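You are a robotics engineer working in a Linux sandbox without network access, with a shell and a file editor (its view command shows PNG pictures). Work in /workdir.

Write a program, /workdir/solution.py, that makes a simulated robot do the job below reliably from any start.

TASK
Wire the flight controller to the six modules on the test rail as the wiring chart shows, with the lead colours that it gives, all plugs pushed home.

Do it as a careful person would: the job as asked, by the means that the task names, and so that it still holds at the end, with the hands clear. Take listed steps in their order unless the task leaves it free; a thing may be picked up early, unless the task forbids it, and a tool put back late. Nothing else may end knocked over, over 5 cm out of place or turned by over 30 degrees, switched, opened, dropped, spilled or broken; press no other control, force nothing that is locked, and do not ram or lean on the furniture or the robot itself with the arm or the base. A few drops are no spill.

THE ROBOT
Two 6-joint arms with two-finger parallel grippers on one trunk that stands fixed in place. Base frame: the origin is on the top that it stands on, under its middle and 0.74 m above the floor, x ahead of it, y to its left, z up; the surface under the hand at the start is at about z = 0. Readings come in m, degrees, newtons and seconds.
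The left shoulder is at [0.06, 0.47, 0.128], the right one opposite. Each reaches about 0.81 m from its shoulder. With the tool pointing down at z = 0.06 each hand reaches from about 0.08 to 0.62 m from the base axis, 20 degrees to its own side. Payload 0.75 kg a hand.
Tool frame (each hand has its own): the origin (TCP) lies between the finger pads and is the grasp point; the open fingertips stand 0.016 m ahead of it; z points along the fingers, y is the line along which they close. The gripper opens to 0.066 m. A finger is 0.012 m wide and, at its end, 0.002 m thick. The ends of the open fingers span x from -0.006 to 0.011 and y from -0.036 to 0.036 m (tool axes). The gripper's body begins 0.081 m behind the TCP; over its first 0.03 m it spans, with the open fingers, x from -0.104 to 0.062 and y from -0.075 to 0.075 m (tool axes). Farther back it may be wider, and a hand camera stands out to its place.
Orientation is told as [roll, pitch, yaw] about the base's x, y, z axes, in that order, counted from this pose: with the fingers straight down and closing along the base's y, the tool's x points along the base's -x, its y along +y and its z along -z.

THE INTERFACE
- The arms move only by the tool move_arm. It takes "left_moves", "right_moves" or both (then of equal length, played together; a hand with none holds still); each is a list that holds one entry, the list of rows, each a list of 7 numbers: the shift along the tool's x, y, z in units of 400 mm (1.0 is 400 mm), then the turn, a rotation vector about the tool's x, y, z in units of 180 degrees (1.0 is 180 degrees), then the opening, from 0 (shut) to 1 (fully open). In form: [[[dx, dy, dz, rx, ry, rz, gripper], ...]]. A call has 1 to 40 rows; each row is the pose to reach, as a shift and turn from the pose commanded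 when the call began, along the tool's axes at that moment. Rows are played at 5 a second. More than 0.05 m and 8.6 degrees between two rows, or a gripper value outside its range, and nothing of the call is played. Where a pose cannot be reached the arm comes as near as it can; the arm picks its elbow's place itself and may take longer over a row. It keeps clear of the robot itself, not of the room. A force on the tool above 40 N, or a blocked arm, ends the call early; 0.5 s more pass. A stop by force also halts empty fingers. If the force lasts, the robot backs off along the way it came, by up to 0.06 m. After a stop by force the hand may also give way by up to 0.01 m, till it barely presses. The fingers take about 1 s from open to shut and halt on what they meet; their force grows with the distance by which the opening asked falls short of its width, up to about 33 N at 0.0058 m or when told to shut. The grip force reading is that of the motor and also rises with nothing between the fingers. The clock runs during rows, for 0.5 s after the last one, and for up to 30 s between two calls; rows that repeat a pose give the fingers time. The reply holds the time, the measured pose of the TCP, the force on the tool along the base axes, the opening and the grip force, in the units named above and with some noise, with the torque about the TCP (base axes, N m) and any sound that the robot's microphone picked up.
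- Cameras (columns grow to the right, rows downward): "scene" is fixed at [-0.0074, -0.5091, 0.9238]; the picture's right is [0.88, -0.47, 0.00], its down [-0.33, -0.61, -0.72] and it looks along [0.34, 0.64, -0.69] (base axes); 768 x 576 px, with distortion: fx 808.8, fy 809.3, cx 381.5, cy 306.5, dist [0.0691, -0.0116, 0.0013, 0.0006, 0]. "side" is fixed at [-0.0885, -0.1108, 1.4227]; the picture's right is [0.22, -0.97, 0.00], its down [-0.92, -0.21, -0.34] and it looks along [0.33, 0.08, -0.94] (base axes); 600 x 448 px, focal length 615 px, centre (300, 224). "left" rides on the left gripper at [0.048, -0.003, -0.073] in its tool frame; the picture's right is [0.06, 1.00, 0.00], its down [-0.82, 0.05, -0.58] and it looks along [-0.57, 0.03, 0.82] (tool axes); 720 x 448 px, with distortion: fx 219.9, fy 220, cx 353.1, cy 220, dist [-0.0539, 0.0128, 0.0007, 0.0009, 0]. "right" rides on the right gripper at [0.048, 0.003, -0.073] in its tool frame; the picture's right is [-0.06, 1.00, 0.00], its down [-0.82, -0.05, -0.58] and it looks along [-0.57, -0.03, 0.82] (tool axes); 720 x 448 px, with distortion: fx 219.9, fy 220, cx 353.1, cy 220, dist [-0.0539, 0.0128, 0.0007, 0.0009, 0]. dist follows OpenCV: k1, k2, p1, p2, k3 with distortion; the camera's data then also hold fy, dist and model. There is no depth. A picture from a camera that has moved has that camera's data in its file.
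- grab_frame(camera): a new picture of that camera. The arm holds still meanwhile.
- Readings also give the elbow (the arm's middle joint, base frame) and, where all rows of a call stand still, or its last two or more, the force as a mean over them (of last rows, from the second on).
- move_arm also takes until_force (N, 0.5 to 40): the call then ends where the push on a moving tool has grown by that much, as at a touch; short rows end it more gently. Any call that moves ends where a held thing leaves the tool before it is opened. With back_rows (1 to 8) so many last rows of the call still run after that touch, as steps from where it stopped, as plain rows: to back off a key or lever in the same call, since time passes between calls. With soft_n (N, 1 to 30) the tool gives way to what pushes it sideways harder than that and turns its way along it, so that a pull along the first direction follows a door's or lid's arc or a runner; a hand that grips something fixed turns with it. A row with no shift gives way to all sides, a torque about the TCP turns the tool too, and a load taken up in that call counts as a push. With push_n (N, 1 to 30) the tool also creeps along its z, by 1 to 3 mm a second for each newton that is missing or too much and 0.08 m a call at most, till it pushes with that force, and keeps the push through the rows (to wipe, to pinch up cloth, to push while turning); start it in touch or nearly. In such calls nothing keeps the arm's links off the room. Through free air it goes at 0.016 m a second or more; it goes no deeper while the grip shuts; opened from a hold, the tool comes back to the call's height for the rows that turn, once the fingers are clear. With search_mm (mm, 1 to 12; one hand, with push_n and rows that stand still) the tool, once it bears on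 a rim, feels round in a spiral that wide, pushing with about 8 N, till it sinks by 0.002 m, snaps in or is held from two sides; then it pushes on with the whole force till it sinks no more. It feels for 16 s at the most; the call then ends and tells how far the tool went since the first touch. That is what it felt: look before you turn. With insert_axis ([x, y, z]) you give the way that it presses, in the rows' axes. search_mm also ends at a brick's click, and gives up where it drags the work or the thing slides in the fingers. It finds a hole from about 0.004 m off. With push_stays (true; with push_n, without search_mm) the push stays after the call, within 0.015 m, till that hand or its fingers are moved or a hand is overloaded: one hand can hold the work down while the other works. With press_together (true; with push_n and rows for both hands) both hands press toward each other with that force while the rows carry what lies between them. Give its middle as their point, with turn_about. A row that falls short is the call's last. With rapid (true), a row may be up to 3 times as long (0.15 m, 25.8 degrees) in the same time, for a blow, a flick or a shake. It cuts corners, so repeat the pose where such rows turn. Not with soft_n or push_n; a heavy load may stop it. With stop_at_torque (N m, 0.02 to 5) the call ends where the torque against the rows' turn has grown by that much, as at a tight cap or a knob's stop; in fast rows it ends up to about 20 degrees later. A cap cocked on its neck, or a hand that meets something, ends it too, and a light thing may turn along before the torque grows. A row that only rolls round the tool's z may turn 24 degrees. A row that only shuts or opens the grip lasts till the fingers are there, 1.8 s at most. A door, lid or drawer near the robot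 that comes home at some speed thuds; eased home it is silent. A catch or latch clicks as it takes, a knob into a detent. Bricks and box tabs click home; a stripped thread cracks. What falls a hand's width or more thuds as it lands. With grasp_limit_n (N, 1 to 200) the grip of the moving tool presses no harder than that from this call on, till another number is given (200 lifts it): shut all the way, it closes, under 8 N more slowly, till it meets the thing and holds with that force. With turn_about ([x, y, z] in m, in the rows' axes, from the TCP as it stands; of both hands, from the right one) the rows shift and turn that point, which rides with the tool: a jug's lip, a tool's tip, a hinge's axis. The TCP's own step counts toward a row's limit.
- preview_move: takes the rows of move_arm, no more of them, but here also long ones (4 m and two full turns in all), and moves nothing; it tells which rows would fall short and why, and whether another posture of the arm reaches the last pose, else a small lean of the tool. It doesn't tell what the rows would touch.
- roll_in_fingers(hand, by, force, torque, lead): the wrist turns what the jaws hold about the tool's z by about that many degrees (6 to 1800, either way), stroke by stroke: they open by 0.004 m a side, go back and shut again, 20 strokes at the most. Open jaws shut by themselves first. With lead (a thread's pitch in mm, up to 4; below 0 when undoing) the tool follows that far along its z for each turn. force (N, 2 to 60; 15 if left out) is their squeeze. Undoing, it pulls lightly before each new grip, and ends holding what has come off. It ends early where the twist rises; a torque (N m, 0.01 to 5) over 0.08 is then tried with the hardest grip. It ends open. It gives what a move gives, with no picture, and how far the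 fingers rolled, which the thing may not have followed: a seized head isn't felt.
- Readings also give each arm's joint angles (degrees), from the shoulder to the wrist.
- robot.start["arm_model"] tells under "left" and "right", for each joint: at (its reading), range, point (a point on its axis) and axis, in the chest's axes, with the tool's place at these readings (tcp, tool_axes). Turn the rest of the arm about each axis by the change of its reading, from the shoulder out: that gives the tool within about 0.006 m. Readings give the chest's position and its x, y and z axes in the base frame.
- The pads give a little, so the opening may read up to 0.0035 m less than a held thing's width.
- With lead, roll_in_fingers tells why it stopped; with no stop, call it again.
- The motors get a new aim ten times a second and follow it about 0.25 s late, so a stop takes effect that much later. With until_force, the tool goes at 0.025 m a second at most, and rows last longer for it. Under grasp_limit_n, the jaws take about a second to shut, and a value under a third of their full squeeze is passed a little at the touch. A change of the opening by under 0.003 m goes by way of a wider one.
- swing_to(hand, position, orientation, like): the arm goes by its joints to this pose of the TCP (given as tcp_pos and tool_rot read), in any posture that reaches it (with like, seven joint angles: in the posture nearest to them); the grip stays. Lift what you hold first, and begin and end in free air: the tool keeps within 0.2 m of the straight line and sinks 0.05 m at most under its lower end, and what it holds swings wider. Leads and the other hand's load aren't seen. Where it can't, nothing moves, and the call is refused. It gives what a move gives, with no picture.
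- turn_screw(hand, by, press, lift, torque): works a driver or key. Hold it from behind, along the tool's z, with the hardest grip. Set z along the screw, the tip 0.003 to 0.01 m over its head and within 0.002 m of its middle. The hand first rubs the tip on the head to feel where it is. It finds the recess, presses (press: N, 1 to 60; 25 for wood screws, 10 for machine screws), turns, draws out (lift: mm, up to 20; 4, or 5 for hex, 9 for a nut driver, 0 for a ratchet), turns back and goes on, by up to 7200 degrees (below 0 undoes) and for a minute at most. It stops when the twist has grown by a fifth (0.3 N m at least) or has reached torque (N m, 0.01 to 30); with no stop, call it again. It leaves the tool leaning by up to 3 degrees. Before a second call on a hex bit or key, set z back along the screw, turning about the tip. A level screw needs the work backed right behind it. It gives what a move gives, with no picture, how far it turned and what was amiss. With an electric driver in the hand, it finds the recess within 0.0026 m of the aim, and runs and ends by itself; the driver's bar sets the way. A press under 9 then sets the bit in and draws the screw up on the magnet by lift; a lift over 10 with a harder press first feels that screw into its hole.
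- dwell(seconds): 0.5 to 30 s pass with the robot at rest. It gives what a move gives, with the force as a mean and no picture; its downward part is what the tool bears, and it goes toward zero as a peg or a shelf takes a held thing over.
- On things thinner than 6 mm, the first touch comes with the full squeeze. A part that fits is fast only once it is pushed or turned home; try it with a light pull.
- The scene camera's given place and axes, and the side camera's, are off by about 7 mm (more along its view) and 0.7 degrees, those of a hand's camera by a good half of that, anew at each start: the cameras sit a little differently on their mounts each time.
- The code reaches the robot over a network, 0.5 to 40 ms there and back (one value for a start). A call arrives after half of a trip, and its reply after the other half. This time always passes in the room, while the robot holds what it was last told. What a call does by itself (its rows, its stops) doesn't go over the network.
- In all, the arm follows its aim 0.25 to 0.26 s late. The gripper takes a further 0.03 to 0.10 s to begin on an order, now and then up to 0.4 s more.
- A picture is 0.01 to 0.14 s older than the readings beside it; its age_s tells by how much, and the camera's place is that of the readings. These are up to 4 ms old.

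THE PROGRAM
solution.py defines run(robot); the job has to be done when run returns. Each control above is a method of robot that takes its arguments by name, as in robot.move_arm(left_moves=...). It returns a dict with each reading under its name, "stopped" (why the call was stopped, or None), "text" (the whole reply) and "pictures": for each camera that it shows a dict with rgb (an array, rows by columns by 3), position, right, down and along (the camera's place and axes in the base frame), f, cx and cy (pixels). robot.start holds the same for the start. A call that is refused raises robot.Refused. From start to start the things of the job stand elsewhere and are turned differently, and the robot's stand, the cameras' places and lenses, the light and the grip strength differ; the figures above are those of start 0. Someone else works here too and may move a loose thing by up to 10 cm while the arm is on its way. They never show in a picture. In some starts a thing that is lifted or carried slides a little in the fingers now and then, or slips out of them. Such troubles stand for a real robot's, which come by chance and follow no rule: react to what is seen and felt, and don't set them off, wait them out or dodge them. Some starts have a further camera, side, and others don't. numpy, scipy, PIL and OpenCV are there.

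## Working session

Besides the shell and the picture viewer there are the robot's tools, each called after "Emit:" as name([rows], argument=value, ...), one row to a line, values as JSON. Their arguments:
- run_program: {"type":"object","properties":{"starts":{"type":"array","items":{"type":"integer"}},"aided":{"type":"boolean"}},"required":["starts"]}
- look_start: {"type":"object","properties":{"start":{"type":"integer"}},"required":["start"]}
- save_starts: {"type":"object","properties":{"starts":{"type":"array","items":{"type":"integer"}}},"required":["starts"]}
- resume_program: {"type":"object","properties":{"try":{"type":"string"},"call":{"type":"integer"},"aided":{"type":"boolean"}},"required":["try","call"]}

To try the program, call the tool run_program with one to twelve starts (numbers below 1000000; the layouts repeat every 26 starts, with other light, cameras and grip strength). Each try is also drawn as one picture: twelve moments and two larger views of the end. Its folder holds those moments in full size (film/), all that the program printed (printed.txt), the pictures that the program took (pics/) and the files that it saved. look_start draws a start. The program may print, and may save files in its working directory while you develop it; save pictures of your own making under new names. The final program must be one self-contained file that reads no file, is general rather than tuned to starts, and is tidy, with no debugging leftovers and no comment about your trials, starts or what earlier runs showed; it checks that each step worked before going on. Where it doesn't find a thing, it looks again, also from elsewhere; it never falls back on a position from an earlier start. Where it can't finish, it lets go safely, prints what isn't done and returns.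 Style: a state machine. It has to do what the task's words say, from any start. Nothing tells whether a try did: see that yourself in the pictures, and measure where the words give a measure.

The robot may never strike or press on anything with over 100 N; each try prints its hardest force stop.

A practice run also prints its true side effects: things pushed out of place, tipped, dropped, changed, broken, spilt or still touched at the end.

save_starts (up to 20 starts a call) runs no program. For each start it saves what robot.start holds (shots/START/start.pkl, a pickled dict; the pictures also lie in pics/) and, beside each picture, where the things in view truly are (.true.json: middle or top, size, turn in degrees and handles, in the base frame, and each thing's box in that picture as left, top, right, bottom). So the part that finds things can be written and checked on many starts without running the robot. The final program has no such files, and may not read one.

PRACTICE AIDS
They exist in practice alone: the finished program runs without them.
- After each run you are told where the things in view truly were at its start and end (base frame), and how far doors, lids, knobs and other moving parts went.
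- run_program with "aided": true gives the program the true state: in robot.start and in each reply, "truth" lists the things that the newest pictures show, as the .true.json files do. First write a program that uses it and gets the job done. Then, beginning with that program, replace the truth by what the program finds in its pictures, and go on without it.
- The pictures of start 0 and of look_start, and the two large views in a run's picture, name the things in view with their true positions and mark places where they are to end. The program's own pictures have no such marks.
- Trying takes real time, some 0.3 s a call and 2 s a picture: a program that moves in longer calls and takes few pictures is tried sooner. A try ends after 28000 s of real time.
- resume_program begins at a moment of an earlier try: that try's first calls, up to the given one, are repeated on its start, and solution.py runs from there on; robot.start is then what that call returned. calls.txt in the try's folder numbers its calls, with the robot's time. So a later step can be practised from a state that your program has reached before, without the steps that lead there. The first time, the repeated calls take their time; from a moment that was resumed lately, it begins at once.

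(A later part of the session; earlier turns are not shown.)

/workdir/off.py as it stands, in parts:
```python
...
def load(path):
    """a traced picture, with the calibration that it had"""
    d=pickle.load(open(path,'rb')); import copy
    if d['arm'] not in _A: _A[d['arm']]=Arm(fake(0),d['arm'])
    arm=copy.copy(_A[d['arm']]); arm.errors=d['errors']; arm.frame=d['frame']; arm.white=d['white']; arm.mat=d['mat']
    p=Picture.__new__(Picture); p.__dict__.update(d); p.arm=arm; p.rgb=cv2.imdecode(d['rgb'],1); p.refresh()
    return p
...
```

```bash
cd /workdir && cat src/62_cables.py src/65_chart.py src/70_survey.py src/75_grasps.py
```

```text
# --------------------------------------------------------------------------- cables

class Plan:
    """The bench from above, put together from pictures: a layer for each lead's colour."""

    def __init__(self, pictures, middle, reach, size=0.001):
        self.corner, self.size = np.add(middle[:2], reach), size
        rows, columns = (2 * np.asarray(reach) / size).astype(int)
        points = grid((*self.corner, CABLE_RADIUS + 0.001), (0, -size, 0), (-size, 0, 0), columns, rows)
        total, layers = np.zeros((rows, columns), np.float32), np.zeros((len(LEADS), rows, columns), np.float32)
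        for picture in pictures:
            where = picture.project(points).astype(np.float32)
            steepness = picture.pose[2, 3] / ((points - picture.pose[:3, 3]) ** 2).sum(2) / 4
            weight = (read_at(picture.clear, where) > 0.99) * steepness.astype(np.float32) ** 8
            total += weight
            layers += [weight * read_at(shades(picture)[colour], where) for colour in LEADS]
        self.seen = total > 0
        self.layers = dict(zip(LEADS, layers / np.maximum(total, 1e-30) * ~on_rail(points, 0.008)))

    def at(self, layer, points):
        return read_at(layer, ((self.corner - np.asarray(points)[..., :2]) / self.size)[..., ::-1])

    def follow(self, colour, start, heading, length):
        """The likeliest course of a cable from a point on: a point for each step, and how plainly it shows there."""
        layer = cv2.GaussianBlur(self.layers[colour], (0, 0), 0.001 / self.size)
        turns = np.radians([-40, -25, -14, -6, 0, 6, 14, 25, 40])
        courses, headings, scores = np.array([[start[:2]]]), np.radians([heading]), np.zeros(1)
        for _ in range(int(length / CABLE_STEP)):
            angles = headings[:, None] + turns
            steps = CABLE_STEP * np.stack([np.cos(angles), np.sin(angles)], -1)
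            ends = courses[:, -1, None] + steps
            gain = sum(np.minimum(self.at(layer, ends - share * steps), 0.7) for share in (0, 0.5)) / 1.4
            totals = (scores[:, None] + gain - 0.8 * turns ** 2).ravel()
            order = np.argsort(-totals)
            cells = np.c_[ends.reshape(-1, 2) / 0.0015, angles.ravel() / 0.15].round().astype(int) @ [1000003, 1009, 1]
            best = order[np.sort(np.unique(cells[order], return_index=True)[1])[:150]]
            courses = np.concatenate([courses[best // len(turns)], ends.reshape(-1, 1, 2)[best]], 1)
            headings, scores = angles.ravel()[best], totals[best]
        return courses[0], self.at(layer, courses[0])


# --------------------------------------------------------------------------- the chart

def mosaic(pictures, points):
    """The colour at each point of a grid: the median of the pictures that show it, NaN where none does."""
    stack = []
    for picture in pictures:
        clear = picture.sample(cv2.erode(picture.clear, np.ones((7, 7))), points) > 0.99
        stack.append(np.where(clear[..., None], picture.sample(picture.rgb, points) / picture.arm.white, np.inf))
    stack = np.sort(np.array(stack, np.float32), 0)
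    count = np.isfinite(stack).sum(0)
    return np.where(count > 0, np.take_along_axis(stack, np.maximum(count[None] - 1, 0) // 2, 0)[0], np.nan)


def chart_plane(points):
    """The leaning board behind the rail: its frame, with x to the right and y down. None if there is none."""
    points = points[(points[:, 0] > RAIL_DEPTH) & (points[:, 0] < 0.35) & (np.abs(points[:, 1]) < RAIL_END) & (points[:, 2] > 0.03)]
    if len(points) < 12:
        return None
    terms = np.c_[np.ones(len(points)), points[:, 1:]]
    picks = np.random.default_rng(0).integers(len(points), size=(300, 3))
    near = max((np.abs(terms @ np.linalg.lstsq(terms[pick], points[pick, 0])[0] - points[:, 0]) < 0.003 for pick in picks), key=sum)
    if near.sum() < 10:
        return None
    foot, by_y, by_z = np.linalg.lstsq(terms[near], points[near, 0])[0]
    normal, right = np.array([1, -by_y, -by_z]), np.array([-by_y, -1, 0])
    axes = np.array([right, np.cross(normal, right), normal])
    return pose((axes / np.linalg.norm(axes, axis=1)[:, None]).T, (foot, 0, 0))


def usual_colour(patch):
    """The colour that most of a patch has, lettering aside. None if too little of it was seen."""
    colours = patch.reshape(-1, 3)
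    colours = colours[np.isfinite(colours[:, 0])]
    if len(colours) < max(10, 0.3 * patch.size / 3):
        return None
    colours = colours[::1 + len(colours) // 400]
    alike = np.linalg.norm(colours[:, None] - colours, axis=2) < 25
    return np.median(colours[alike[alike.sum(1).argmax()]], 0)


def pair_up(these, those):
    """For each of these colours the index of its like among those, or None if one has no like."""
    if any(colour is None for colour in [*these, *those]):
        return None
    looks = []
    for colours in (np.array(these), np.array(those)):
        colour, light = tint(colours), colours.max(1) / colours.max()
        strength = ramp(np.abs(colour), 0.08, 0.2)
        looks.append(np.c_[strength * np.cos(np.angle(colour)), strength * np.sin(np.angle(colour)), (1 - strength) * (light - 0.5)])
    unlike = np.linalg.norm(looks[0][:, None] - looks[1], axis=2)
    rows, columns = linear_sum_assignment(unlike)
    trace("note", "pair", columns, unlike[rows, columns].round(2))  #dev
    return columns if unlike[rows, columns].max() < 0.5 else None


def read_chart(arm):
    """The wiring as {lead colour: (controller socket, module socket)}, or None if the pictures don't tell it."""
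    board = chart_plane(apply(arm.frame, arm.room))
    if board is None:
        return None
    flat = mosaic([picture for picture in arm.survey if picture.pose[2, 3] > 0.2],
                  apply(board, grid((-0.3, -0.4, 0), (0.001, 0, 0), (0, 0.001, 0), 600, 390)))
    colour = tint(np.nan_to_num(flat))
    green = (np.abs(colour) > 0.12) & (np.abs(np.angle(colour / tint(CONTROLLER_PAINT))) < 0.5)
    band = cv2.morphologyEx(green.astype(np.uint8), cv2.MORPH_CLOSE, np.ones((9, 9)))
    boxes = cv2.connectedComponentsWithStats(cv2.morphologyEx(band, cv2.MORPH_OPEN, np.ones((15, 15))))[2][1:]
    boxes = [box for box in boxes if 2.5 * box[2] < box[3] and box[3] > 120 and box[4] > 0.7 * box[2] * box[3]]
    trace("note", "band", boxes)  #dev
    if len(boxes) != 1:
        return None
    left, top, width, height, _ = boxes[0]
    rows, half = np.round(top + (np.arange(6) + 0.5) * height / 6).astype(int), int(height / 6 * 0.36)
    right = left + width + 8
    painted = np.mean([np.abs(colour[row - half:row + half, right:]) > 0.15 for row in rows], (0, 1)) > 0.3
    start, columns = right + painted.argmax(), right + np.flatnonzero(painted[:painted.argmax() + 3 * half * 3])
    if start < right + 30:
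        return None
    stripes = [usual_colour(flat[row - 2:row + 3, right:start - 8]) for row in rows]
    labels = [usual_colour(flat[row - half:row + half, columns]) for row in rows]
    near = [picture for picture in arm.survey if picture.pose[2, 3] < 0.2]
    modules = [usual_colour(mosaic([picture for picture in near if abs(picture.pose[1, 3] - y) < 0.12],
                                   grid((0, y + 0.017, SOCKET_Z + 0.008), (0, -0.001, 0), (0, 0, -0.001), 35, 18))) for y in MODULE_Y]
    leads = pair_up(stripes, [np.array(PAINTS[name][0] if name in PAINTS else (220, 220, 220)) for name in LEADS])
    ends = pair_up(labels, modules)
    if leads is None or ends is None:
        return None
    return {LEADS[lead]: (port, len(PORT_Y) + int(end)) for port, (lead, end) in enumerate(zip(leads, ends))}


# --------------------------------------------------------------------------- finding the rail

# Views as (x, y, z, tilt, yaw): the first ones in the base frame, high over the bench; the near ones at the rail.
REST = {"left": (0.28, 0.47, 0.22, 0, 0), "right": (0.30, -0.36, 0.22, 0, 0)}
FIRST_VIEWS = {
    "left": [(0.36, 0.40, 0.22, 15, -20), (0.30, 0.32, 0.16, 25, 0), (0.40, 0.30, 0.22, 0, 0), (0.41, 0.17, 0.22, 10, 0),
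             (0.38, 0.08, 0.20, 10, 0), (0.41, 0.20, 0.15, 10, 0), (0.30, 0.20, 0.24, 35, 0), (0.24, 0.25, 0.15, 20, 10)],
    "right": [(0.36, -0.20, 0.25, 15, 30), (0.30, -0.10, 0.18, 25, 15), (0.41, -0.10, 0.15, 15, 0),
              (0.33, -0.03, 0.19, 10, -10), (0.38, 0.02, 0.14, 25, 35), (0.32, 0.07, 0.15, 30, 45),
              (0.33, -0.02, 0.22, 35, 35)]}
NEAR_VIEWS = {
    "left": [(-0.10, 0.005, 0.10, 35, 30), (-0.06, -0.115, 0.14, 20, 25), (-0.03, -0.175, 0.075, 25, 0),
             (-0.03, -0.095, 0.075, 25, 0), (-0.03, 0.005, 0.075, 25, 0), (-0.10, 0.085, 0.10, 35, -30),
             (-0.03, 0.105, 0.075, 25, 0), (-0.03, 0.195, 0.075, 25, 0), (-0.04, 0.185, 0.12, 25, -15)],
    "right": [(-0.06, -0.13, 0.09, 25, 30), (-0.04, -0.17, 0.075, 25, 10), (-0.03, -0.215, 0.075, 25, 0),
              (-0.10, -0.235, 0.09, 35, -25), (-0.03, -0.275, 0.075, 25, 0), (-0.06, -0.30, 0.09, 30, 30)]}


def view_pose(view):
    return hand_pose(view[:3], *view[3:])


def take_views(arm, views):
    for view in views:
        if arm.reaches(view_pose(view)) and arm.move(view_pose(view), rest=1):
            arm.survey.append(arm.look())
        else:  #dev
            trace("note", "view missed", view)  #dev


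def find_rail(arm):
    """Look over the bench, calibrate the arm and tie its frame to the rail. True if that worked."""
    set_frame(arm, np.eye(4))
    count = len(arm.survey)
    take_views(arm, FIRST_VIEWS[arm.name])
    if not calibrate(arm):
        return False
    score, rail = max((spot_controller(picture) for picture in arm.survey[max(count, len(arm.survey) - 3):]), key=lambda found: found[0])
    trace("note", "controller", score, rail[:3, 3])  #dev
    if score < 0.55:
        return False
    set_frame(arm, inverse(rail))
    take_views(arm, NEAR_VIEWS[arm.name])
    if not (calibrate(arm) and fit_rail(arm)):
        return False
    learn_colours(arm)
    return True


# --------------------------------------------------------------------------- where a hand fits

def heading_of(plug):
    return np.degrees(np.arctan2(plug[1, 0], plug[0, 0]))


def upright(plug):
    """A plug is the same either way up: its pose with z upward."""
    return plug if plug[2, 2] >= 0 else plug @ pose(euler(180, 0, 0))


def lean_of(plug):
    """Roll and pitch of a plug in degrees."""
    return Rotation.from_matrix(upright(plug)[:3, :3]).as_euler("xyz", degrees=True)[:2]


def seated(socket, gap=0.0):
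    """The pose of a plug that is home in a socket, or so far short of that."""
    return pose(place=(-BODY_HALF[0] - gap, SOCKET_Y[socket], SOCKET_Z))


def hand_points(opening):
    """Points on the fingers, the camera and the gripper's body, in tool axes."""
    points = [(x, side * (opening / 2 + y), FINGER_END[2] - up)
              for up in (0, 0.005, 0.01, 0.017, 0.025, 0.035, 0.045, 0.056) for side in (1, -1)
              for x in np.linspace(-0.0025 - 0.1 * up, 0.0085 + 0.18 * up, 3) for y in np.linspace(0, 0.002 + 0.57 * up, 3)]
    points += itertools.product((0.035, 0.05, 0.065), (-0.02, 0, 0.02), (-0.062,))
    points += itertools.product((-0.02, 0.02), (-0.075, -0.04, 0.04, 0.075), (-0.05,))
    points += itertools.product((-0.104, -0.06), (-0.035, 0, 0.035), (-0.081, -0.11))
    return np.array(points)


def gap_to(points, frame, low, high):
    """The least distance from some points to a box; below 0 if one lies within it."""
    local = apply(inverse(frame), points)
    beyond = np.maximum(np.subtract(low, local), local - high)
    return float(np.min(np.linalg.norm(np.maximum(beyond, 0), axis=1) + np.minimum(beyond.max(1), 0)))


def room_for(hand, opening, plugs):
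    """How far the hand, there and on its way down, stays off the rail, the chart and these plugs."""
    points = apply(hand, hand_points(opening))
    points = np.concatenate([points + [0, 0, up] for up in (0, 0.008, 0.016, 0.024)])
    gaps = [gap_to(points, np.eye(4), *box) for box in RAIL_BOXES] + [gap_to(points, *CHART_BOX)]
    return min(gaps + [gap_to(points, plug, (-TIP, -0.007, -0.005), (0.012, 0.007, 0.005)) for plug in plugs])


def grasp_on(plug, tilt, along=-0.002, backward=False):
    """The hand's pose with its fingers' ends low on both sides of a plug's body."""
    place = apply(plug, (along, 0, 0))
    place[2] = max(place[2] - 0.002, 0.0013 + 0.0052 * np.sin(np.radians(abs(tilt))))
    return hand_pose(place, tilt, heading_of(plug) + 180 * backward) @ pose(place=-FINGER_END)
```

```bash
cd /workdir && cat src/80_job.py; cat build.py dev.py off.py
```

```text
# --------------------------------------------------------------------------- the job

CHART_BOX = (pose(euler(0, 30, 0), (0.07, 0, 0)), (0, -0.21, 0), (0.03, 0.235, 0.32))
OVERVIEWS = [(-0.06, 0.17, 0.21, 5, 0), (-0.05, -0.05, 0.20, 10, 0), (-0.12, -0.14, 0.19, 5, 0), (-0.17, 0.10, 0.21, 0, 0)]
GRASP_OPENING = 0.024


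class Sighting:
    def __init__(self, colour, plug, score):
        self.colour, self.pose, self.score = colour, upright(plug), score

    @property
    def place(self):
        return self.pose[:3, 3]


class Job:
    """The state machine: each state is a method that returns the next one."""

    def __init__(self, robot):
        self.left, self.right = Arm(robot, "left"), Arm(robot, "right")
        self.arm, self.wiring = self.left, None
        self.home, self.loose, self.pictures = {}, [], []
        self.failures = dict.fromkeys(LEADS, 0)
        self.target = self.socket = self.held = self.tilt = None
        self.rounds = 0

    def run(self):
        state = self.survey
        while state:
            trace("state", self, state.__name__)  #dev
            state = state()

    # -- helpers

    def park(self, arm):
        self.rise(arm)
        arm.move(arm.frame @ view_pose(REST[arm.name]), grip=1.0)

    def rise(self, arm, height=0.11):
        if arm.tool[2, 3] < height - 0.02:
            arm.move(shifted(arm.tool, (0, 0, height - arm.tool[2, 3])))

    def use(self, arm):
        if arm is not self.arm:
            self.park(self.arm)
        self.arm = arm

    def open_sockets(self, colour):
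        return [socket for socket in self.wiring[colour] if socket not in self.home]

    def others(self, sighting):
        return [other.pose for other in self.loose if other is not sighting] + [seated(socket) for socket in self.home]

    def find_loose(self, pictures, colour, middle, reach):
        """The plugs of a colour that lie about in these pictures, the surest first."""
        found = []
        for picture in pictures:
            for score, plug in spot_plugs(picture, colour, middle, reach):
                if score > 0.3 and all(np.linalg.norm(other.place - plug[:3, 3]) > 0.009 for other in found):
                    fits = [fit_plug(pictures, colour, plug @ pose(euler(roll, 0, 0)), LOOSE_SPREAD) for roll in (0, 90)]
                    found.append(Sighting(colour, *max(fits, key=lambda fit: fit[1])))
        kept = []
        taken = [seated(socket)[:3, 3] for socket in self.home]
        for sighting in sorted(found, key=lambda sighting: -sighting.score):
            if sighting.score > 0.45 and all(np.linalg.norm(sighting.place - place) > 0.011 for place in taken):
                kept.append(sighting), taken.append(sighting.place)
        return kept

    def direct_grasp(self, sighting, socket, arms):
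        """An arm and a tilt with which a plug can be taken and put into a socket."""
        for tilt in (20, 10, 28, 0):
            hand = grasp_on(sighting.pose, tilt)
            inserted = seated(socket) @ inverse(sighting.pose) @ hand
            for arm in arms:
                if (all(arm.reaches(goal) for goal in (hand, shifted(hand, (0, 0, 0.05)), inserted))
                        and room_for(hand, GRASP_OPENING, self.others(sighting)) > 0):
                    return arm, tilt
        return None

    # -- states

    def survey(self):
        self.park(self.right)
        for arm in (self.left, self.right):
            self.use(arm)
            if not any(find_rail(arm) for _ in range(2)):
                return self.finish
        self.wiring = read_chart(self.left)
        trace("note", self.wiring)  #dev
        return self.scan if self.wiring else self.finish

    def scan(self):
        self.rounds += 1
        if len(self.home) == len(SOCKET_Y) or self.rounds > 24:
            return self.check
        self.use(self.left)
        self.rise(self.arm)
        self.pictures = []
        for view in OVERVIEWS:
            self.arm.move(view_pose(view), grip=1.0, rest=1)
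            self.pictures.append(self.arm.look())
        self.loose = []
        for colour in LEADS:
            if self.open_sockets(colour):
                self.loose += self.find_loose(self.pictures, colour, (-0.12, -0.01), (0.16, 0.34))[:len(self.open_sockets(colour))]
        for sighting in self.loose:  #dev
            trace("note", "loose", sighting.colour, show(sighting.pose), round(sighting.score, 2))  #dev
        return self.choose

    def choose(self):
        options = []
        for sighting in self.loose:
            sockets = self.open_sockets(sighting.colour)
            twins = [other for other in self.loose if other.colour == sighting.colour and other is not sighting]
            for socket in sockets:
                cost = 2 * self.failures[sighting.colour] - 10 * sighting.place[0] + 4 * (1 - sighting.score) + 2 * len(sockets)
                for other in self.loose:
                    for each in sockets:
                        under = other.place[0] > -0.075 and abs(other.place[1] - SOCKET_Y[each]) < 0.03
                        if under and other is not sighting:
                            cost += 5 if each == socket else 2 * (other.colour != sighting.colour)
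                if twins and len(sockets) == 2:
                    side = np.sign(sighting.place[1] - twins[0].place[1])
                    cost += 1.0 * (side != np.sign(SOCKET_Y[socket] - SOCKET_Y[sum(sockets) - socket]))
                    cost += 0.5 * (side != np.sign(SOCKET_Y[socket] - sighting.place[1]))
                cost += 3 * (abs(lean_of(sighting.pose)[0]) > 35)
                way = self.direct_grasp(sighting, socket, (self.left, self.right))
                options.append((cost + (0 if way else 1.5), sighting, socket, way))
        if not options:
            return self.check
        cost, self.target, self.socket, way = min(options, key=lambda option: option[0])
        trace("note", "choose", self.target.colour, show(self.target.pose), self.socket, round(cost, 1), way and (way[0].name, way[1]))  #dev
        self.relay = way is None
        if way is None:
            way = next(((arm, tilt) for tilt in (20, 10, 28, 0) for arm in (self.left, self.right)
                        if arm.reaches(grasp_on(self.target.pose, tilt)) and room_for(grasp_on(self.target.pose, tilt), GRASP_OPENING, self.others(self.target)) > 0), None)
        if way is None:
            return self.setback("no way to take it")
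        self.use(way[0])
        self.tilt = way[1]
        return self.inspect

    def setback(self, why):
        trace("note", "SETBACK", why)  #dev
        self.failures[self.target.colour] += 1
        return self.scan

    def inspect(self):
        arm, target = self.arm, self.target
        self.rise(arm)
        hand = grasp_on(target.pose, self.tilt)
        back = -0.015 * target.pose[:3, 0] * [1, 1, 0]
        arm.move(shifted(hand, (0, 0, 0.10)), shifted(hand, back + (0, 0, 0.06)), grip=GRASP_OPENING / FULL_OPENING, rest=1)
        pictures = [arm.look()]
        near = self.find_loose(pictures, target.colour, target.place, (0.025, 0.025))
        if not near:
            return self.setback("it isn't there any more")
        plug = min(near, key=lambda sighting: np.linalg.norm(sighting.place - target.place)).pose
        arm.move(shifted(grasp_on(plug, self.tilt), (0, 0, 0.024)), speed=0.08, rest=1)
        pictures.append(arm.look())
        plug, target.score = fit_plug(pictures, target.colour, plug, LOOSE_SPREAD)
        target.pose = upright(plug)
        trace("note", "close", show(target.pose), round(target.score, 2))  #dev
        return self.grasp

    def grasp(self):
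        arm, target = self.arm, self.target
        hand = grasp_on(target.pose, self.tilt)
        for height in (0.017, 0.011, 0.005, 0.001):
            arm.creep(shifted(hand, (0, 0, height)))
        arm.settle(hand, 0.001, 2)
        arm.look()  #dev
        trace("note", "miss", (arm.miss(hand)[:3] * 1000).round(1))  #dev
        arm.fingers(0, rest=4)
        self.held = inverse(arm.tool) @ target.pose
        if not 0.0118 < arm.opening < 0.0148:
            arm.look()  #dev
            self.let_go()
            return self.setback(f"the fingers hold {arm.opening}")
        arm.move(shifted(arm.tool, (0, 0, 0.045)), speed=0.06)
        if not self.see_held():
            self.relay = True
        return self.lay_down if self.relay else self.carry

    def see_held(self):
        """Measure how the plug lies in the fingers. False if it can't be put into a socket like that."""
        picture = self.arm.look()
        pitch = np.degrees(np.arctan2(self.held[2, 0], -self.held[0, 0]))
        start = pose(euler(180, -pitch, 180), self.held[:3, 3] * [1, 0, 1])
        fits = [fit_plug([picture], self.target.colour, picture.tool @ start @ pose(euler(0, pitch, 0)), HELD_SPREAD)
                for pitch in (0, -12, 12)]
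        plug, score = max(fits, key=lambda fit: fit[1])
        self.held = inverse(picture.tool) @ plug
        trace("note", "held", show(self.held), round(score, 2))  #dev
        return score > 0.7

    def let_go(self):
        arm = self.arm
        arm.fingers(0.022, rest=3)
        arm.move(arm.tool @ pose(place=(0, 0, -0.025)), speed=0.05)

    def hand_at(self, gap, up=0.0):
        """The hand's pose with the plug's tip so far before its socket."""
        return shifted(seated(self.socket, TIP - BODY_HALF[0] + gap), (0, 0, up)) @ inverse(self.held)

    def carry(self):
        arm = self.arm
        arm.move(self.hand_at(0.04, 0.035), self.hand_at(0.034), speed=0.12)
        arm.creep(self.hand_at(0.026))
        if not self.see_held():
            return self.lay_down
        self.tries = 0
        return self.align

    def align(self):
        arm = self.arm
        for _ in range(4):
            for gap in (0.019, 0.014, 0.010, 0.006, 0.0025):
                arm.creep(self.hand_at(gap), slack=0.0012)
            miss = apply(arm.tool @ self.held, (TIP, 0, 0)) - (0, SOCKET_Y[self.socket], SOCKET_Z)
            trace("note", "tip", (miss * 1000).round(1))  #dev
            if np.abs(miss[1:]).max() < 0.0011:
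                break
            arm.move(self.hand_at(0.028), speed=0.05)
        return self.insert

    def insert(self):
        arm = self.arm
        arm.look()  #dev
        arm.play([arm.aim], rest=1, push_n=15, search_mm=3, insert_axis=arm.tool[0, :3].tolist())
        snapped, arm.aim = "snap" in arm.text, arm.reading
        tip = apply(arm.tool @ self.held, (TIP, 0, 0)) - (0, SOCKET_Y[self.socket], SOCKET_Z)
        trace("note", "in", (tip * 1000).round(1), snapped)  #dev
        arm.look()  #dev
        if snapped:
            self.home[self.socket] = self.target.colour
            self.let_go()
            arm.look()  #dev
            return self.scan
        self.tries += 1
        arm.move(shifted(arm.tool, (-0.03, 0, 0)), speed=0.04)
        return self.align if self.see_held() and self.tries < 3 else self.lay_down

    def lay_down(self):
        arm = self.arm
        spot = pose(euler(0, 0, -15), (-0.08, -0.17, 0.0065)) if self.relay else pose(place=(-0.09, SOCKET_Y[self.socket], 0.0065))
        hand = spot @ inverse(self.held)
        arm.move(shifted(hand, (0, 0, 0.04)), shifted(hand, (0, 0, 0.008)), speed=0.1)
        arm.creep(hand)
        self.let_go()
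        arm.look()  #dev
        return self.scan

    def check(self):
        return self.finish

    def finish(self):
        self.park(self.arm)
        print("home", len(self.home), self.failures, self.rounds)


def run(robot):
    Job(robot).run()
"""build.py [final | lib | extra files...]"""
import sys, glob, re
args=sys.argv[1:]
src=''.join(open(f).read() for f in sorted(glob.glob('/workdir/src/*.py')))
open('/workdir/sol.py','w').write(src+open('/workdir/dev.py').read())
if args==['final']:
    open('/workdir/solution.py','w').write(''.join(l for l in src.splitlines(True) if not l.rstrip().endswith('#dev')))
elif args!=['lib']:
    open('/workdir/solution.py','w').write(src+open('/workdir/dev.py').read()+''.join('\n\n'+open(f).read() for f in args))


# ---- dev only
import pickle, time, os
np.set_printoptions(suppress=True, linewidth=200)
_LOG = []; _T0 = time.time()
def show(T): return f"{(T[:3,3]*1000).round(1)} {Rotation.from_matrix(T[:3,:3]).as_euler('xyz',degrees=True).round(1)}"
def trace(kind, *a):
    if not _LOG: _LOG.extend([open('log.txt', 'w') if not os.environ.get('OFFLINE') else None, 0, 0])
    f = _LOG[0]
    if f is None:
        if kind == 'note': print(*a)
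        return
    if kind == 'state':
        job, name = a
        f.write(f'== {name} call {_LOG[1]} t {time.time() - _T0:.0f}\n')
        if name in ('scan', 'inspect', 'carry', 'check'): keep(f'{_LOG[1]:04d}_{name}', job)
    elif kind == 'move':
        arm = a[0]; _LOG[1] += 1; t = arm.tool
        r = Rotation.from_matrix(t[:3, :3] @ FINGERS_DOWN).as_euler('xyz', degrees=True)
        extra = ' | '.join(l for l in arm.text.split('\n') if not l.startswith(('left', 'right', 'chest', 'time_s')))
        extra = extra.replace('; the commanded pose is now the measured one', '')
        a = (a[0], a[1], {k: v for k, v in a[2].items() if k != 'insert_axis'})
        f.write(f"{_LOG[1]} mv {arm.name[0]} n{a[1]} {(t[:3, 3] * 1000).round(1)} {r.round(1)} e{(difference(arm.aim, arm.reading)[:3] * 1000).round(1)} F{arm.force} op{arm.opening*1000:.1f} sq{arm.squeeze} {a[2] or ''} {extra}\n")
    elif kind == 'picture':
        p = a[0]; _LOG[1] += 1; _LOG[2] += 1
        os.makedirs('pk', exist_ok=True)
        d = dict(p.__dict__); d.update(arm=p.arm.name, errors=p.arm.errors, frame=p.arm.frame, white=p.arm.white, mat=p.arm.mat, clear=None, clear_inside=None, rgb=cv2.imencode('.png', p.rgb)[1])
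        pickle.dump(d, open(f'pk/{_LOG[1]:04d}.pkl', 'wb'))
        f.write(f"{_LOG[1]} pic {p.arm.name}\n")
    elif kind == 'lead':
        with open('leads.txt', 'a') as g: g.write(a[0].name[0] + ' ' + ' '.join(f'{v:.3f}' for v in np.degrees(np.r_[a[0].joints, a[1], a[2]])) + '\n')
    elif kind == 'call':
        _LOG[1] += 1
    else:
        f.write('# ' + ' '.join(map(str, a)) + '\n')
    f.flush()


def keep(name, *things):
    """state for resume_program"""
    import copy, io
    class P(pickle.Pickler):
        def persistent_id(self, o):
            if hasattr(o, 'move_arm') and not isinstance(o, type): return 'robot'
        def reducer_override(self, o):
            if isinstance(o, type) and o.__name__ in globals() and globals()[o.__name__] is o: return eval, (f'__import__("builtins")._G["{o.__name__}"]',)
            if isinstance(o, Picture):
                d = dict(o.__dict__); d.update(rgb=np.zeros((448, 720, 3), 'u1')[:1, :1], layers=None, features=None, clear=None, clear_inside=None)
                return object.__new__, (Picture,), d
            return NotImplemented
    os.makedirs('state', exist_ok=True)
    P(open(f'state/{name}.pkl', 'wb')).dump(things)
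def recall(robot, path):
    import builtins; builtins._G = globals()
    class U(pickle.Unpickler):
        def persistent_load(self, pid): return robot
    return U(open(path, 'rb')).load()
import os; os.environ['OFFLINE']='1'
from sol import *
import types, glob, sys, re
def fake(st):
    return types.SimpleNamespace(start=pickle.load(open(f'/workdir/shots/{st}/start.pkl','rb')))
def from_log(arm,l):
    arm.reading=pose(l['R'],l['p']); arm.joints=arm.solve(arm.reading,np.radians(l['q'])[arm.used])[0]; arm.opening=l['op']
    return Picture(arm,l['pic'])
_A={}
def load(path):
    """a traced picture, with the calibration that it had"""
    d=pickle.load(open(path,'rb')); import copy
    if d['arm'] not in _A: _A[d['arm']]=Arm(fake(0),d['arm'])
    arm=copy.copy(_A[d['arm']]); arm.errors=d['errors']; arm.frame=d['frame']; arm.white=d['white']; arm.mat=d['mat']
    p=Picture.__new__(Picture); p.__dict__.update(d); p.arm=arm; p.rgb=cv2.imdecode(d['rgb'],1); p.refresh()
    return p
COL=dict(red=(255,0,0),orange=(255,130,0),yellow=(255,255,0),green=(0,255,0),blue=(0,80,255),purple=(170,0,255),white=(255,255,255),black=(0,255,255))
def classes(p):
    L=shades(p); return np.clip(sum(L[k][...,None]*np.array(COL[k]) for k in L),0,255).astype('u1')
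def cal_arm(st):
    log=pickle.load(open(f'runs/005_start{st}/log.pkl','rb')); L=Arm(fake(st),'left'); c=pickle.load(open(f'tmp/cal{st}.pkl','rb')); L.errors,L.frame=c[:2]
    L.survey=[from_log(L,l) for l in log if l['arm']=='left']; learn_colours(L); return L,log
def save(name,rows):
    cv2.imwrite(f'/workdir/tmp/{name}.png',np.vstack([np.hstack(r) for r in rows])[...,::-1])
def draw(p,plug,im,col=(255,255,0),S=1,o=(0,0)):
    for sh in outlines(p,plug):
        if sh.part!='stub': cv2.polylines(im,[np.round(((sh.pixels-o+0.5)*S-0.5)*16).astype('i4')],True,col,1,cv2.LINE_AA,4)
def zoom(p,plug,S=4,w=64,h=64,cl=False,more=(),edges=None):
    c=p.project(plug[:3,3]); o=np.round(c-[w/2,h/2]).astype(int)
    src=classes(p) if cl else (255*(p.rgb/255.)**0.7).astype('u1')
    im=cv2.resize(cv2.getRectSubPix(src,(w,h),(o[0]+(w-1)/2,o[1]+(h-1)/2)),None,fx=S,fy=S,interpolation=cv2.INTER_CUBIC)
    draw(p,plug,im,(255,0,255),S,o)
    if edges:
        for e,wt in zip(*plug_edges(p,edges,plug,2)[2:]):
            if wt>0.1: cv2.circle(im,tuple(np.round(((e-o+0.5)*S-0.5)*16).astype(int).tolist()),16,(0,int(255*wt),0),-1,cv2.LINE_AA,4)
    for m in more: draw(p,m,im,(0,255,255),S,o)
    return np.ascontiguousarray(im[::-1,::-1])
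def show(T): return f"{(T[:3,3]*1000).round(1)} {Rotation.from_matrix(T[:3,:3]).as_euler('xyz',degrees=True).round(1)}"
def crop(p,x0,y0,x1,y1,S=3,g=0.7):
    im=(255*(p.rgb[y0:y1,x0:x1]/255.)**g).astype('u1')
    return np.ascontiguousarray(cv2.resize(im,None,fx=S,fy=S,interpolation=cv2.INTER_CUBIC)[::-1,::-1])
def pks(run): return sorted(glob.glob(f'/workdir/runs/{run:03d}_*/pk/*.pkl'))
def rundir(run,st=None): return glob.glob(f'/workdir/runs/{run:03d}_start{"*" if st is None else st}')[0]
def pk(run,st,n): return load(f'{rundir(run,st)}/pk/{n:04d}.pkl')
def states(run,st):
    return [(l.split()[1],int(l.split()[3]),float(l.split()[5])) for l in open(rundir(run,st)+'/log.txt') if l.startswith('==')]
def pics_after(run,st,call,n):
    fs=[f for f in sorted(glob.glob(rundir(run,st)+'/pk/*.pkl')) if int(f[-8:-4])>call][:n]
    return [load(f) for f in fs]
def top(pics,x0=0.05,x1=-0.25,y0=0.31,y1=-0.31,s=0.0013,z=0.005):
    pts=grid((x0,y0,z),(0,-s,0),(-s,0,0),int((y0-y1)/s),int((x0-x1)/s)); best=np.zeros(pts.shape[:2]); im=np.zeros(pts.shape,'u1')
    for p in pics:
        d=pts-p.pose[:3,3]; q=(p.sample(p.clear,pts)>0.99)*p.pose[2,3]/np.linalg.norm(d,axis=2)**2
        m=q>best; im[m]=p.sample(p.rgb,pts)[m]; best[m]=q[m]
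    return (255*(im/255.)**0.8).astype('u1')
def label(im,t):
    im=np.ascontiguousarray(im); cv2.putText(im,str(t),(3,14),0,0.5,(255,255,0),1); return im
def sheet(name,ims,cols):
    ims=list(ims)
    while len(ims)%cols: ims.append(ims[0]*0)
    save(name,[ims[k:k+cols] for k in range(0,len(ims),cols)])
```

View /workdir/start0/pics/000_scene.png

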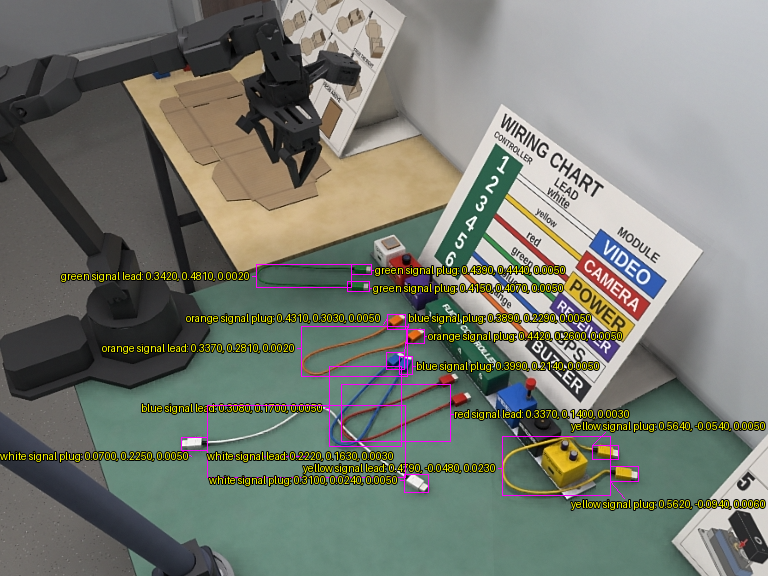

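```bash
cd /workdir && ls runs shots tmp | head -150; ls shots/3 shots/3/pics; grep -c . runs/014_start15/log.txt; grep -E "^(==|#)" runs/014_start15/log.txt | grep -E "choose|SETBACK| in |held" | head -120
```

```text
runs:
003_start15
004_start15
004_start18
005_start11
005_start15
005_start20
006_start11
007_start15
008_start15
009_start15
010_start15
011_start15
012_start15
013_start15
014_start11
014_start15
014_start20

shots:
0
1
10
11
12
13
14
15
16
17
18
19
2
20
21
22
23
24
25
26
27
3
4
5
52
6
7
8
9

tmp:
a.png
b.png
ba_11_left.pkl
ba_11_right.pkl
ba_15_left.pkl
ba_15_right.pkl
ba_20_left.pkl
ba_20_right.pkl
cal11.pkl
cal15.pkl
cal20.pkl
dims.py
e1.py
e2.py
e3.py
e4.py
e5.py
e6.py
lib_e.py
m0.png
m1.png
m2.png
sfm2_004_start15.pkl
sfm2_004_start18.pkl
sfm_004_start15.pkl
sfm_004_start18.pkl
t_cab.py
shots/3:
pics
start.pkl

shots/3/pics:
000_left.json
000_left.png
000_left.true.json
000_right.json
000_right.png
000_right.true.json
000_scene.json
000_scene.png
000_scene.true.json
000_side.json
000_side.png
000_side.true.json
1196
== choose call 72 t 200
# choose red [-35.8 -51.1   4.5] [ 2.8 -1.7 12. ] 11 6.2 None
# held [ 0.9  0.4 15.2] [ 179.9  -20.3 -179.8] 0.96
== choose call 100 t 244
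# choose orange [-26.9  59.6   4.8] [-0.9 -0.7  6.4] 10 4.7 ('left', 20)
# held [-0.7  0.1 14.1] [ 180.   -21.4 -179.8] 0.95
# held [-1.4  0.2 15.6] [-180.   -18.6 -179.7] 0.96
# in [12.  -3.4 -7.7] False
# held [ 0.3  0.1 16. ] [-179.8  -30.5  179.7] 0.4
== choose call 141 t 336
# choose orange [-49.4  87.8   4.8] [-2.1 -0.1 52.3] 5 5.4 ('left', 20)
# held [ 1.   0.2 15.6] [ 180.   -20.5 -179.9] 0.97
# held [ 0.8 -0.  15. ] [-180.   -20.5  179.9] 0.97
# in [ 7.8 -0.5 -2.1] True
== choose call 177 t 404
# choose orange [ -97.1 -187.5    4.5] [  2.5  -1.2 -21.1] 10 4.9 None
# SETBACK no way to take it
== choose call 185 t 424
# choose yellow [-112.5 -242.     3.4] [-8.  -1.3  4.7] 1 6.0 ('left', 20)
# held [ 0.3 -0.  13.4] [-180.   -20.7  179.9] 0.94
# held [ 0.7  0.3 12.5] [ 180.   -20.5 -180. ] 0.96
# in [ 6.6 -0.2 -0.7] True
== choose call 222 t 495
# choose white [ -93.4 -107.7    4.4] [-5.7 -0.5  7. ] 0 5.2 ('left', 20)
# held [ 0.3  0.2 14.7] [-179.8  -21.7  179.9] 0.86
# held [ 0.4 -0.1 15.3] [179.9 -21.  179.9] 0.96
# in [ 6.3 -0.6 -1.3] True
== choose call 259 t 563
# choose white [ -82.8 -147.5    4.9] [ -3.4  -0.6 -12.6] 9 4.7 None
# SETBACK no way to take it
== choose call 267 t 583
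# choose yellow [-117.9 -174.5    3.3] [  5.6  -1.6 -71. ] 7 5.2 None
# SETBACK no way to take it
== choose call 275 t 600
# choose white [ -82.6 -147.     5. ] [ -3.7  -1.4 -11.9] 9 6.7 None
# SETBACK no way to take it
== choose call 283 t 619
# choose red [ -85.1 -165.7    5.4] [  1.4   5.2 -48.8] 11 7.1 None
# SETBACK no way to take it
== choose call 291 t 637
# choose yellow [-117.7 -174.4    3.5] [  5.2  -1.6 -70.9] 7 7.2 None
# SETBACK no way to take it
== choose call 299 t 654
# choose red [-45.2  -7.5   5.2] [ 5.2 -2.8 14.2] 2 6.9 ('left', 20)
# held [ 0.6  0.1 14.5] [-180.   -20.5  180. ] 0.95
# held [ 0.2  0.1 14.8] [-180.   -19.9 -180. ] 0.97
# in [ 7.7 -0.3 -1. ] True
== choose call 341 t 732
# choose green [-64.2 224.7   4.1] [-2.8 -0.5 -7.7] 3 5.1 ('left', 20)
# held [ 0.5  0.1 15.1] [ 179.9  -20.9 -179.7] 0.96
# held [-0.   0.  15.4] [-180.   -20.2 -179.9] 0.98
# in [ 7.9 -0.6 -0.9] True
== choose call 378 t 790
# choose green [-62.6 241.7   3.6] [ 0.  -1.2 65. ] 8 3.2 ('left', 20)
# held [-1.2 -0.  14.2] [-180.   -20.9 -180. ] 0.88
# held [-1.9  0.3 15.4] [180.  -18.6 180. ] 0.98
# in [ 7.8 -0.1 -1.8] True
== choose call 415 t 845
# choose orange [ -99.8 -171.3    3.7] [  2.5  -2.3 -45.7] 10 7.0 None
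# SETBACK no way to take it
== choose call 423 t 859
# choose red [ -85.2 -165.8    5.5] [  1.7   6.1 -49.5] 11 7.1 None
# SETBACK no way to take it
== choose call 431 t 873
# choose white [ -82.4 -147.5    4.9] [ -0.3  -0.8 -14. ] 9 8.7 None
# SETBACK no way to take it
== choose call 439 t 887
# choose blue [-115.5   -2.     3.2] [ 31.2 -10.3   5.7] 4 7.4 ('left', 20)
# held [ 4.9  0.1 18.3] [ 179.6  -21.1 -178.9] 0.63
== choose call 467 t 979
# choose yellow [-120.4 -170.5    3.6] [  4.2  -3.  -64.2] 7 8.2 ('left', 20)
# held [ 0.9  0.6 13.9] [ 179.9  -21.5 -179.4] 0.96
# held [ 0.7  0.2 14.6] [ 179.8  -20.3 -179.2] 0.97
# in [ 7.2 -0.2 -1.3] True
== choose call 503 t 1057
# choose blue [-35.3 -29.4   5.3] [ 4.6 -0.1 18.2] 4 5.0 ('left', 20)
# held [-0.1 -0.2 14.5] [-180.   -23.7 -179.9] 0.96
# held [-0.4  0.  14.5] [-179.9  -23.5 -179.9] 0.96
# in [ 6.9 -0.6 -0.5] True
== choose call 540 t 1143
# choose blue [-89.4  37.2   4.4] [-4.4 -1.3 12.5] 6 4.0 ('left', 20)
# SETBACK the fingers hold 0.0218
== choose call 564 t 1197
# choose blue [-65.7   6.1   4.7] [ 3.5 -1.1 -0.2] 6 5.5 ('left', 20)
# held [ 0.2  0.3 14. ] [-179.8  -25.2  179.8] 0.74
# held [-0.4  0.3 15. ] [ 180.   -20.3 -179.7] 0.97
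# in [ 2.1 -2.8 -0.4] False
# held [ 1.2  0.3 14.8] [-180.   -12.3 -179.4] 0.98
# in [  1.5 -13.8   6.2] False
# held [ 2.2  0.1 13.8] [-180.    -5.4  179.9] 0.93
# in [ 2.5 -6.   3.6] False
# held [ 4.7  0.2 13. ] [ 179.9   -4.6 -179.4] 0.99
== choose call 681 t 1524
# choose blue [-88.4 244.6   3.6] [ 0.7 -0.7 36.9] 6 5.6 ('left', 20)
# held [ 9.3  0.2 16.1] [ 180.   -22.7 -179.6] 0.97
# held [ 9.2  0.4 16.2] [ 179.9  -19.9 -179.7] 0.98
# in [5.4 0.1 3.2] False
# held [10.1  0.4 15.3] [ 179.9  -34.9 -179.8] 0.95
# in [ 5.6 -0.  -1.1] True
== choose call 747 t 1656
# choose red [ -61.  -117.8    7.6] [ 18.2  -2.3 -48.6] 11 8.6 None
# SETBACK no way to take it
```

```bash
cd /workdir && cat mont.py; python3 -c "
import pickle
s=pickle.load(open('shots/3/start.pkl','rb')); print(s.keys()); print({k:(v['rgb'].shape) for k,v in s['pictures'].items()})"; cat shots/3/pics/000_scene.true.json | head -c 1500
```

```text
import sys, cv2, numpy as np
# mont.py out cols scale crop(x0,y0,x1,y1 or -) files...
out,cols,sc,crop=sys.argv[1],int(sys.argv[2]),float(sys.argv[3]),sys.argv[4]
ims=[]
for f in sys.argv[5:]:
    im=cv2.imread(f)
    if crop!='-':
        x0,y0,x1,y1=map(int,crop.split(',')); im=im[y0:y1,x0:x1]
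    im=cv2.resize(im,None,fx=sc,fy=sc,interpolation=cv2.INTER_CUBIC if sc>1 else cv2.INTER_AREA)
    cv2.putText(im,f.split('/')[-1][:-4],(4,14),0,0.5,(0,255,255),1)
    ims.append(im)
h=max(i.shape[0] for i in ims); w=max(i.shape[1] for i in ims)
ims=[np.pad(i,((0,h-i.shape[0]),(0,w-i.shape[1]),(0,0))) for i in ims]
while len(ims)%cols: ims.append(ims[0]*0)
cv2.imwrite(out,np.vstack([np.hstack(ims[k:k+cols]) for k in range(0,len(ims),cols)]))
dict_keys(['stopped', 'text', 'time_s', 'left_tcp_pos', 'left_tool_rot', 'left_contact_force', 'left_moment', 'left_opening', 'left_grip_force', 'left_joint angles', 'left_elbow', 'right_tcp_pos', 'right_tool_rot', 'right_contact_force', 'right_moment', 'right_opening', 'right_grip_force', 'right_joint angles', 'right_elbow', 'chest position', 'chest axes', 'pictures', 'arm_model'])
{'scene': (576, 768, 3), 'right': (448, 720, 3), 'left': (448, 720, 3), 'side': (448, 600, 3)}
{"time_s": 0.0, "things": [{"name": "blue signal lead", "centre": [0.345, 0.241, 0.002], "corners": [[0.275, 0.236, 0.002], [0.425, 0.205, 0.005], [0.433, 0.248, 0.005], [0.278, 0.267, 0.002]], "top_z": 0.005, "box": [277, 384, 409, 433]}, {"name": "blue signal plug", "centre": [0.449, 0.245, 0.005], "size": [0.014, 0.01, 0.034], "yaw": -100.0, "tilt": 90, "foot_top_z": [0.0, 0.01], "box": [253, 389, 278, 404]}, {"name": "blue signal plug", "centre": [0.441, 0.202, 0.005], "size": [0.014, 0.01, 0.034], "yaw": -100.0, "tilt": 90, "foot_top_z": [0.0, 0.01], "box": [277, 376, 301, 390]}, {"name": "yellow signal lead", "centre": [0.328, 0.001, 0.002], "corners": [[0.258, 0.006, 0.002], [0.402, -0.046, 0.005], [0.416, -0.004, 0.005], [0.269, 0.038, 0.002]], "top_z": 0.005, "box": [371, 322, 473, 356]}, {"name": "yellow signal plug", "centre": [0.431, -0.009, 0.005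], "size": [0.014, 0.01, 0.034], "yaw": -108.0, "tilt": 90, "foot_top_z": [0.0, 0.01], "box": [352, 323, 371, 333]}, {"name": "yellow signal plug", "centre": [0.418, -0.051, 0.005], "size": [0.014, 0.01, 0.034], "yaw": -108.0, "tilt": 90, "foot_top_z": [0.0, 0.01], "box": [371, 315, 390, 325]}, {"name": "green signal lead", "centre": [0.275, 0.463, 0.002], "corners": [[0.204, 0.478, 0.002], [0.344, 0.41, 0.005], [0.362, 0.45, 0.005], [0.219, 0.506, 0.002]], "top_z": 0.005, "box": [232, 486, 392, 599]}, {"name": "green signal plug", "centre": [0.376, 0.444, 0.005], "size": [0.014, 0.01, 0.034], "yaw": -113.0, "tilt": 90, "
```

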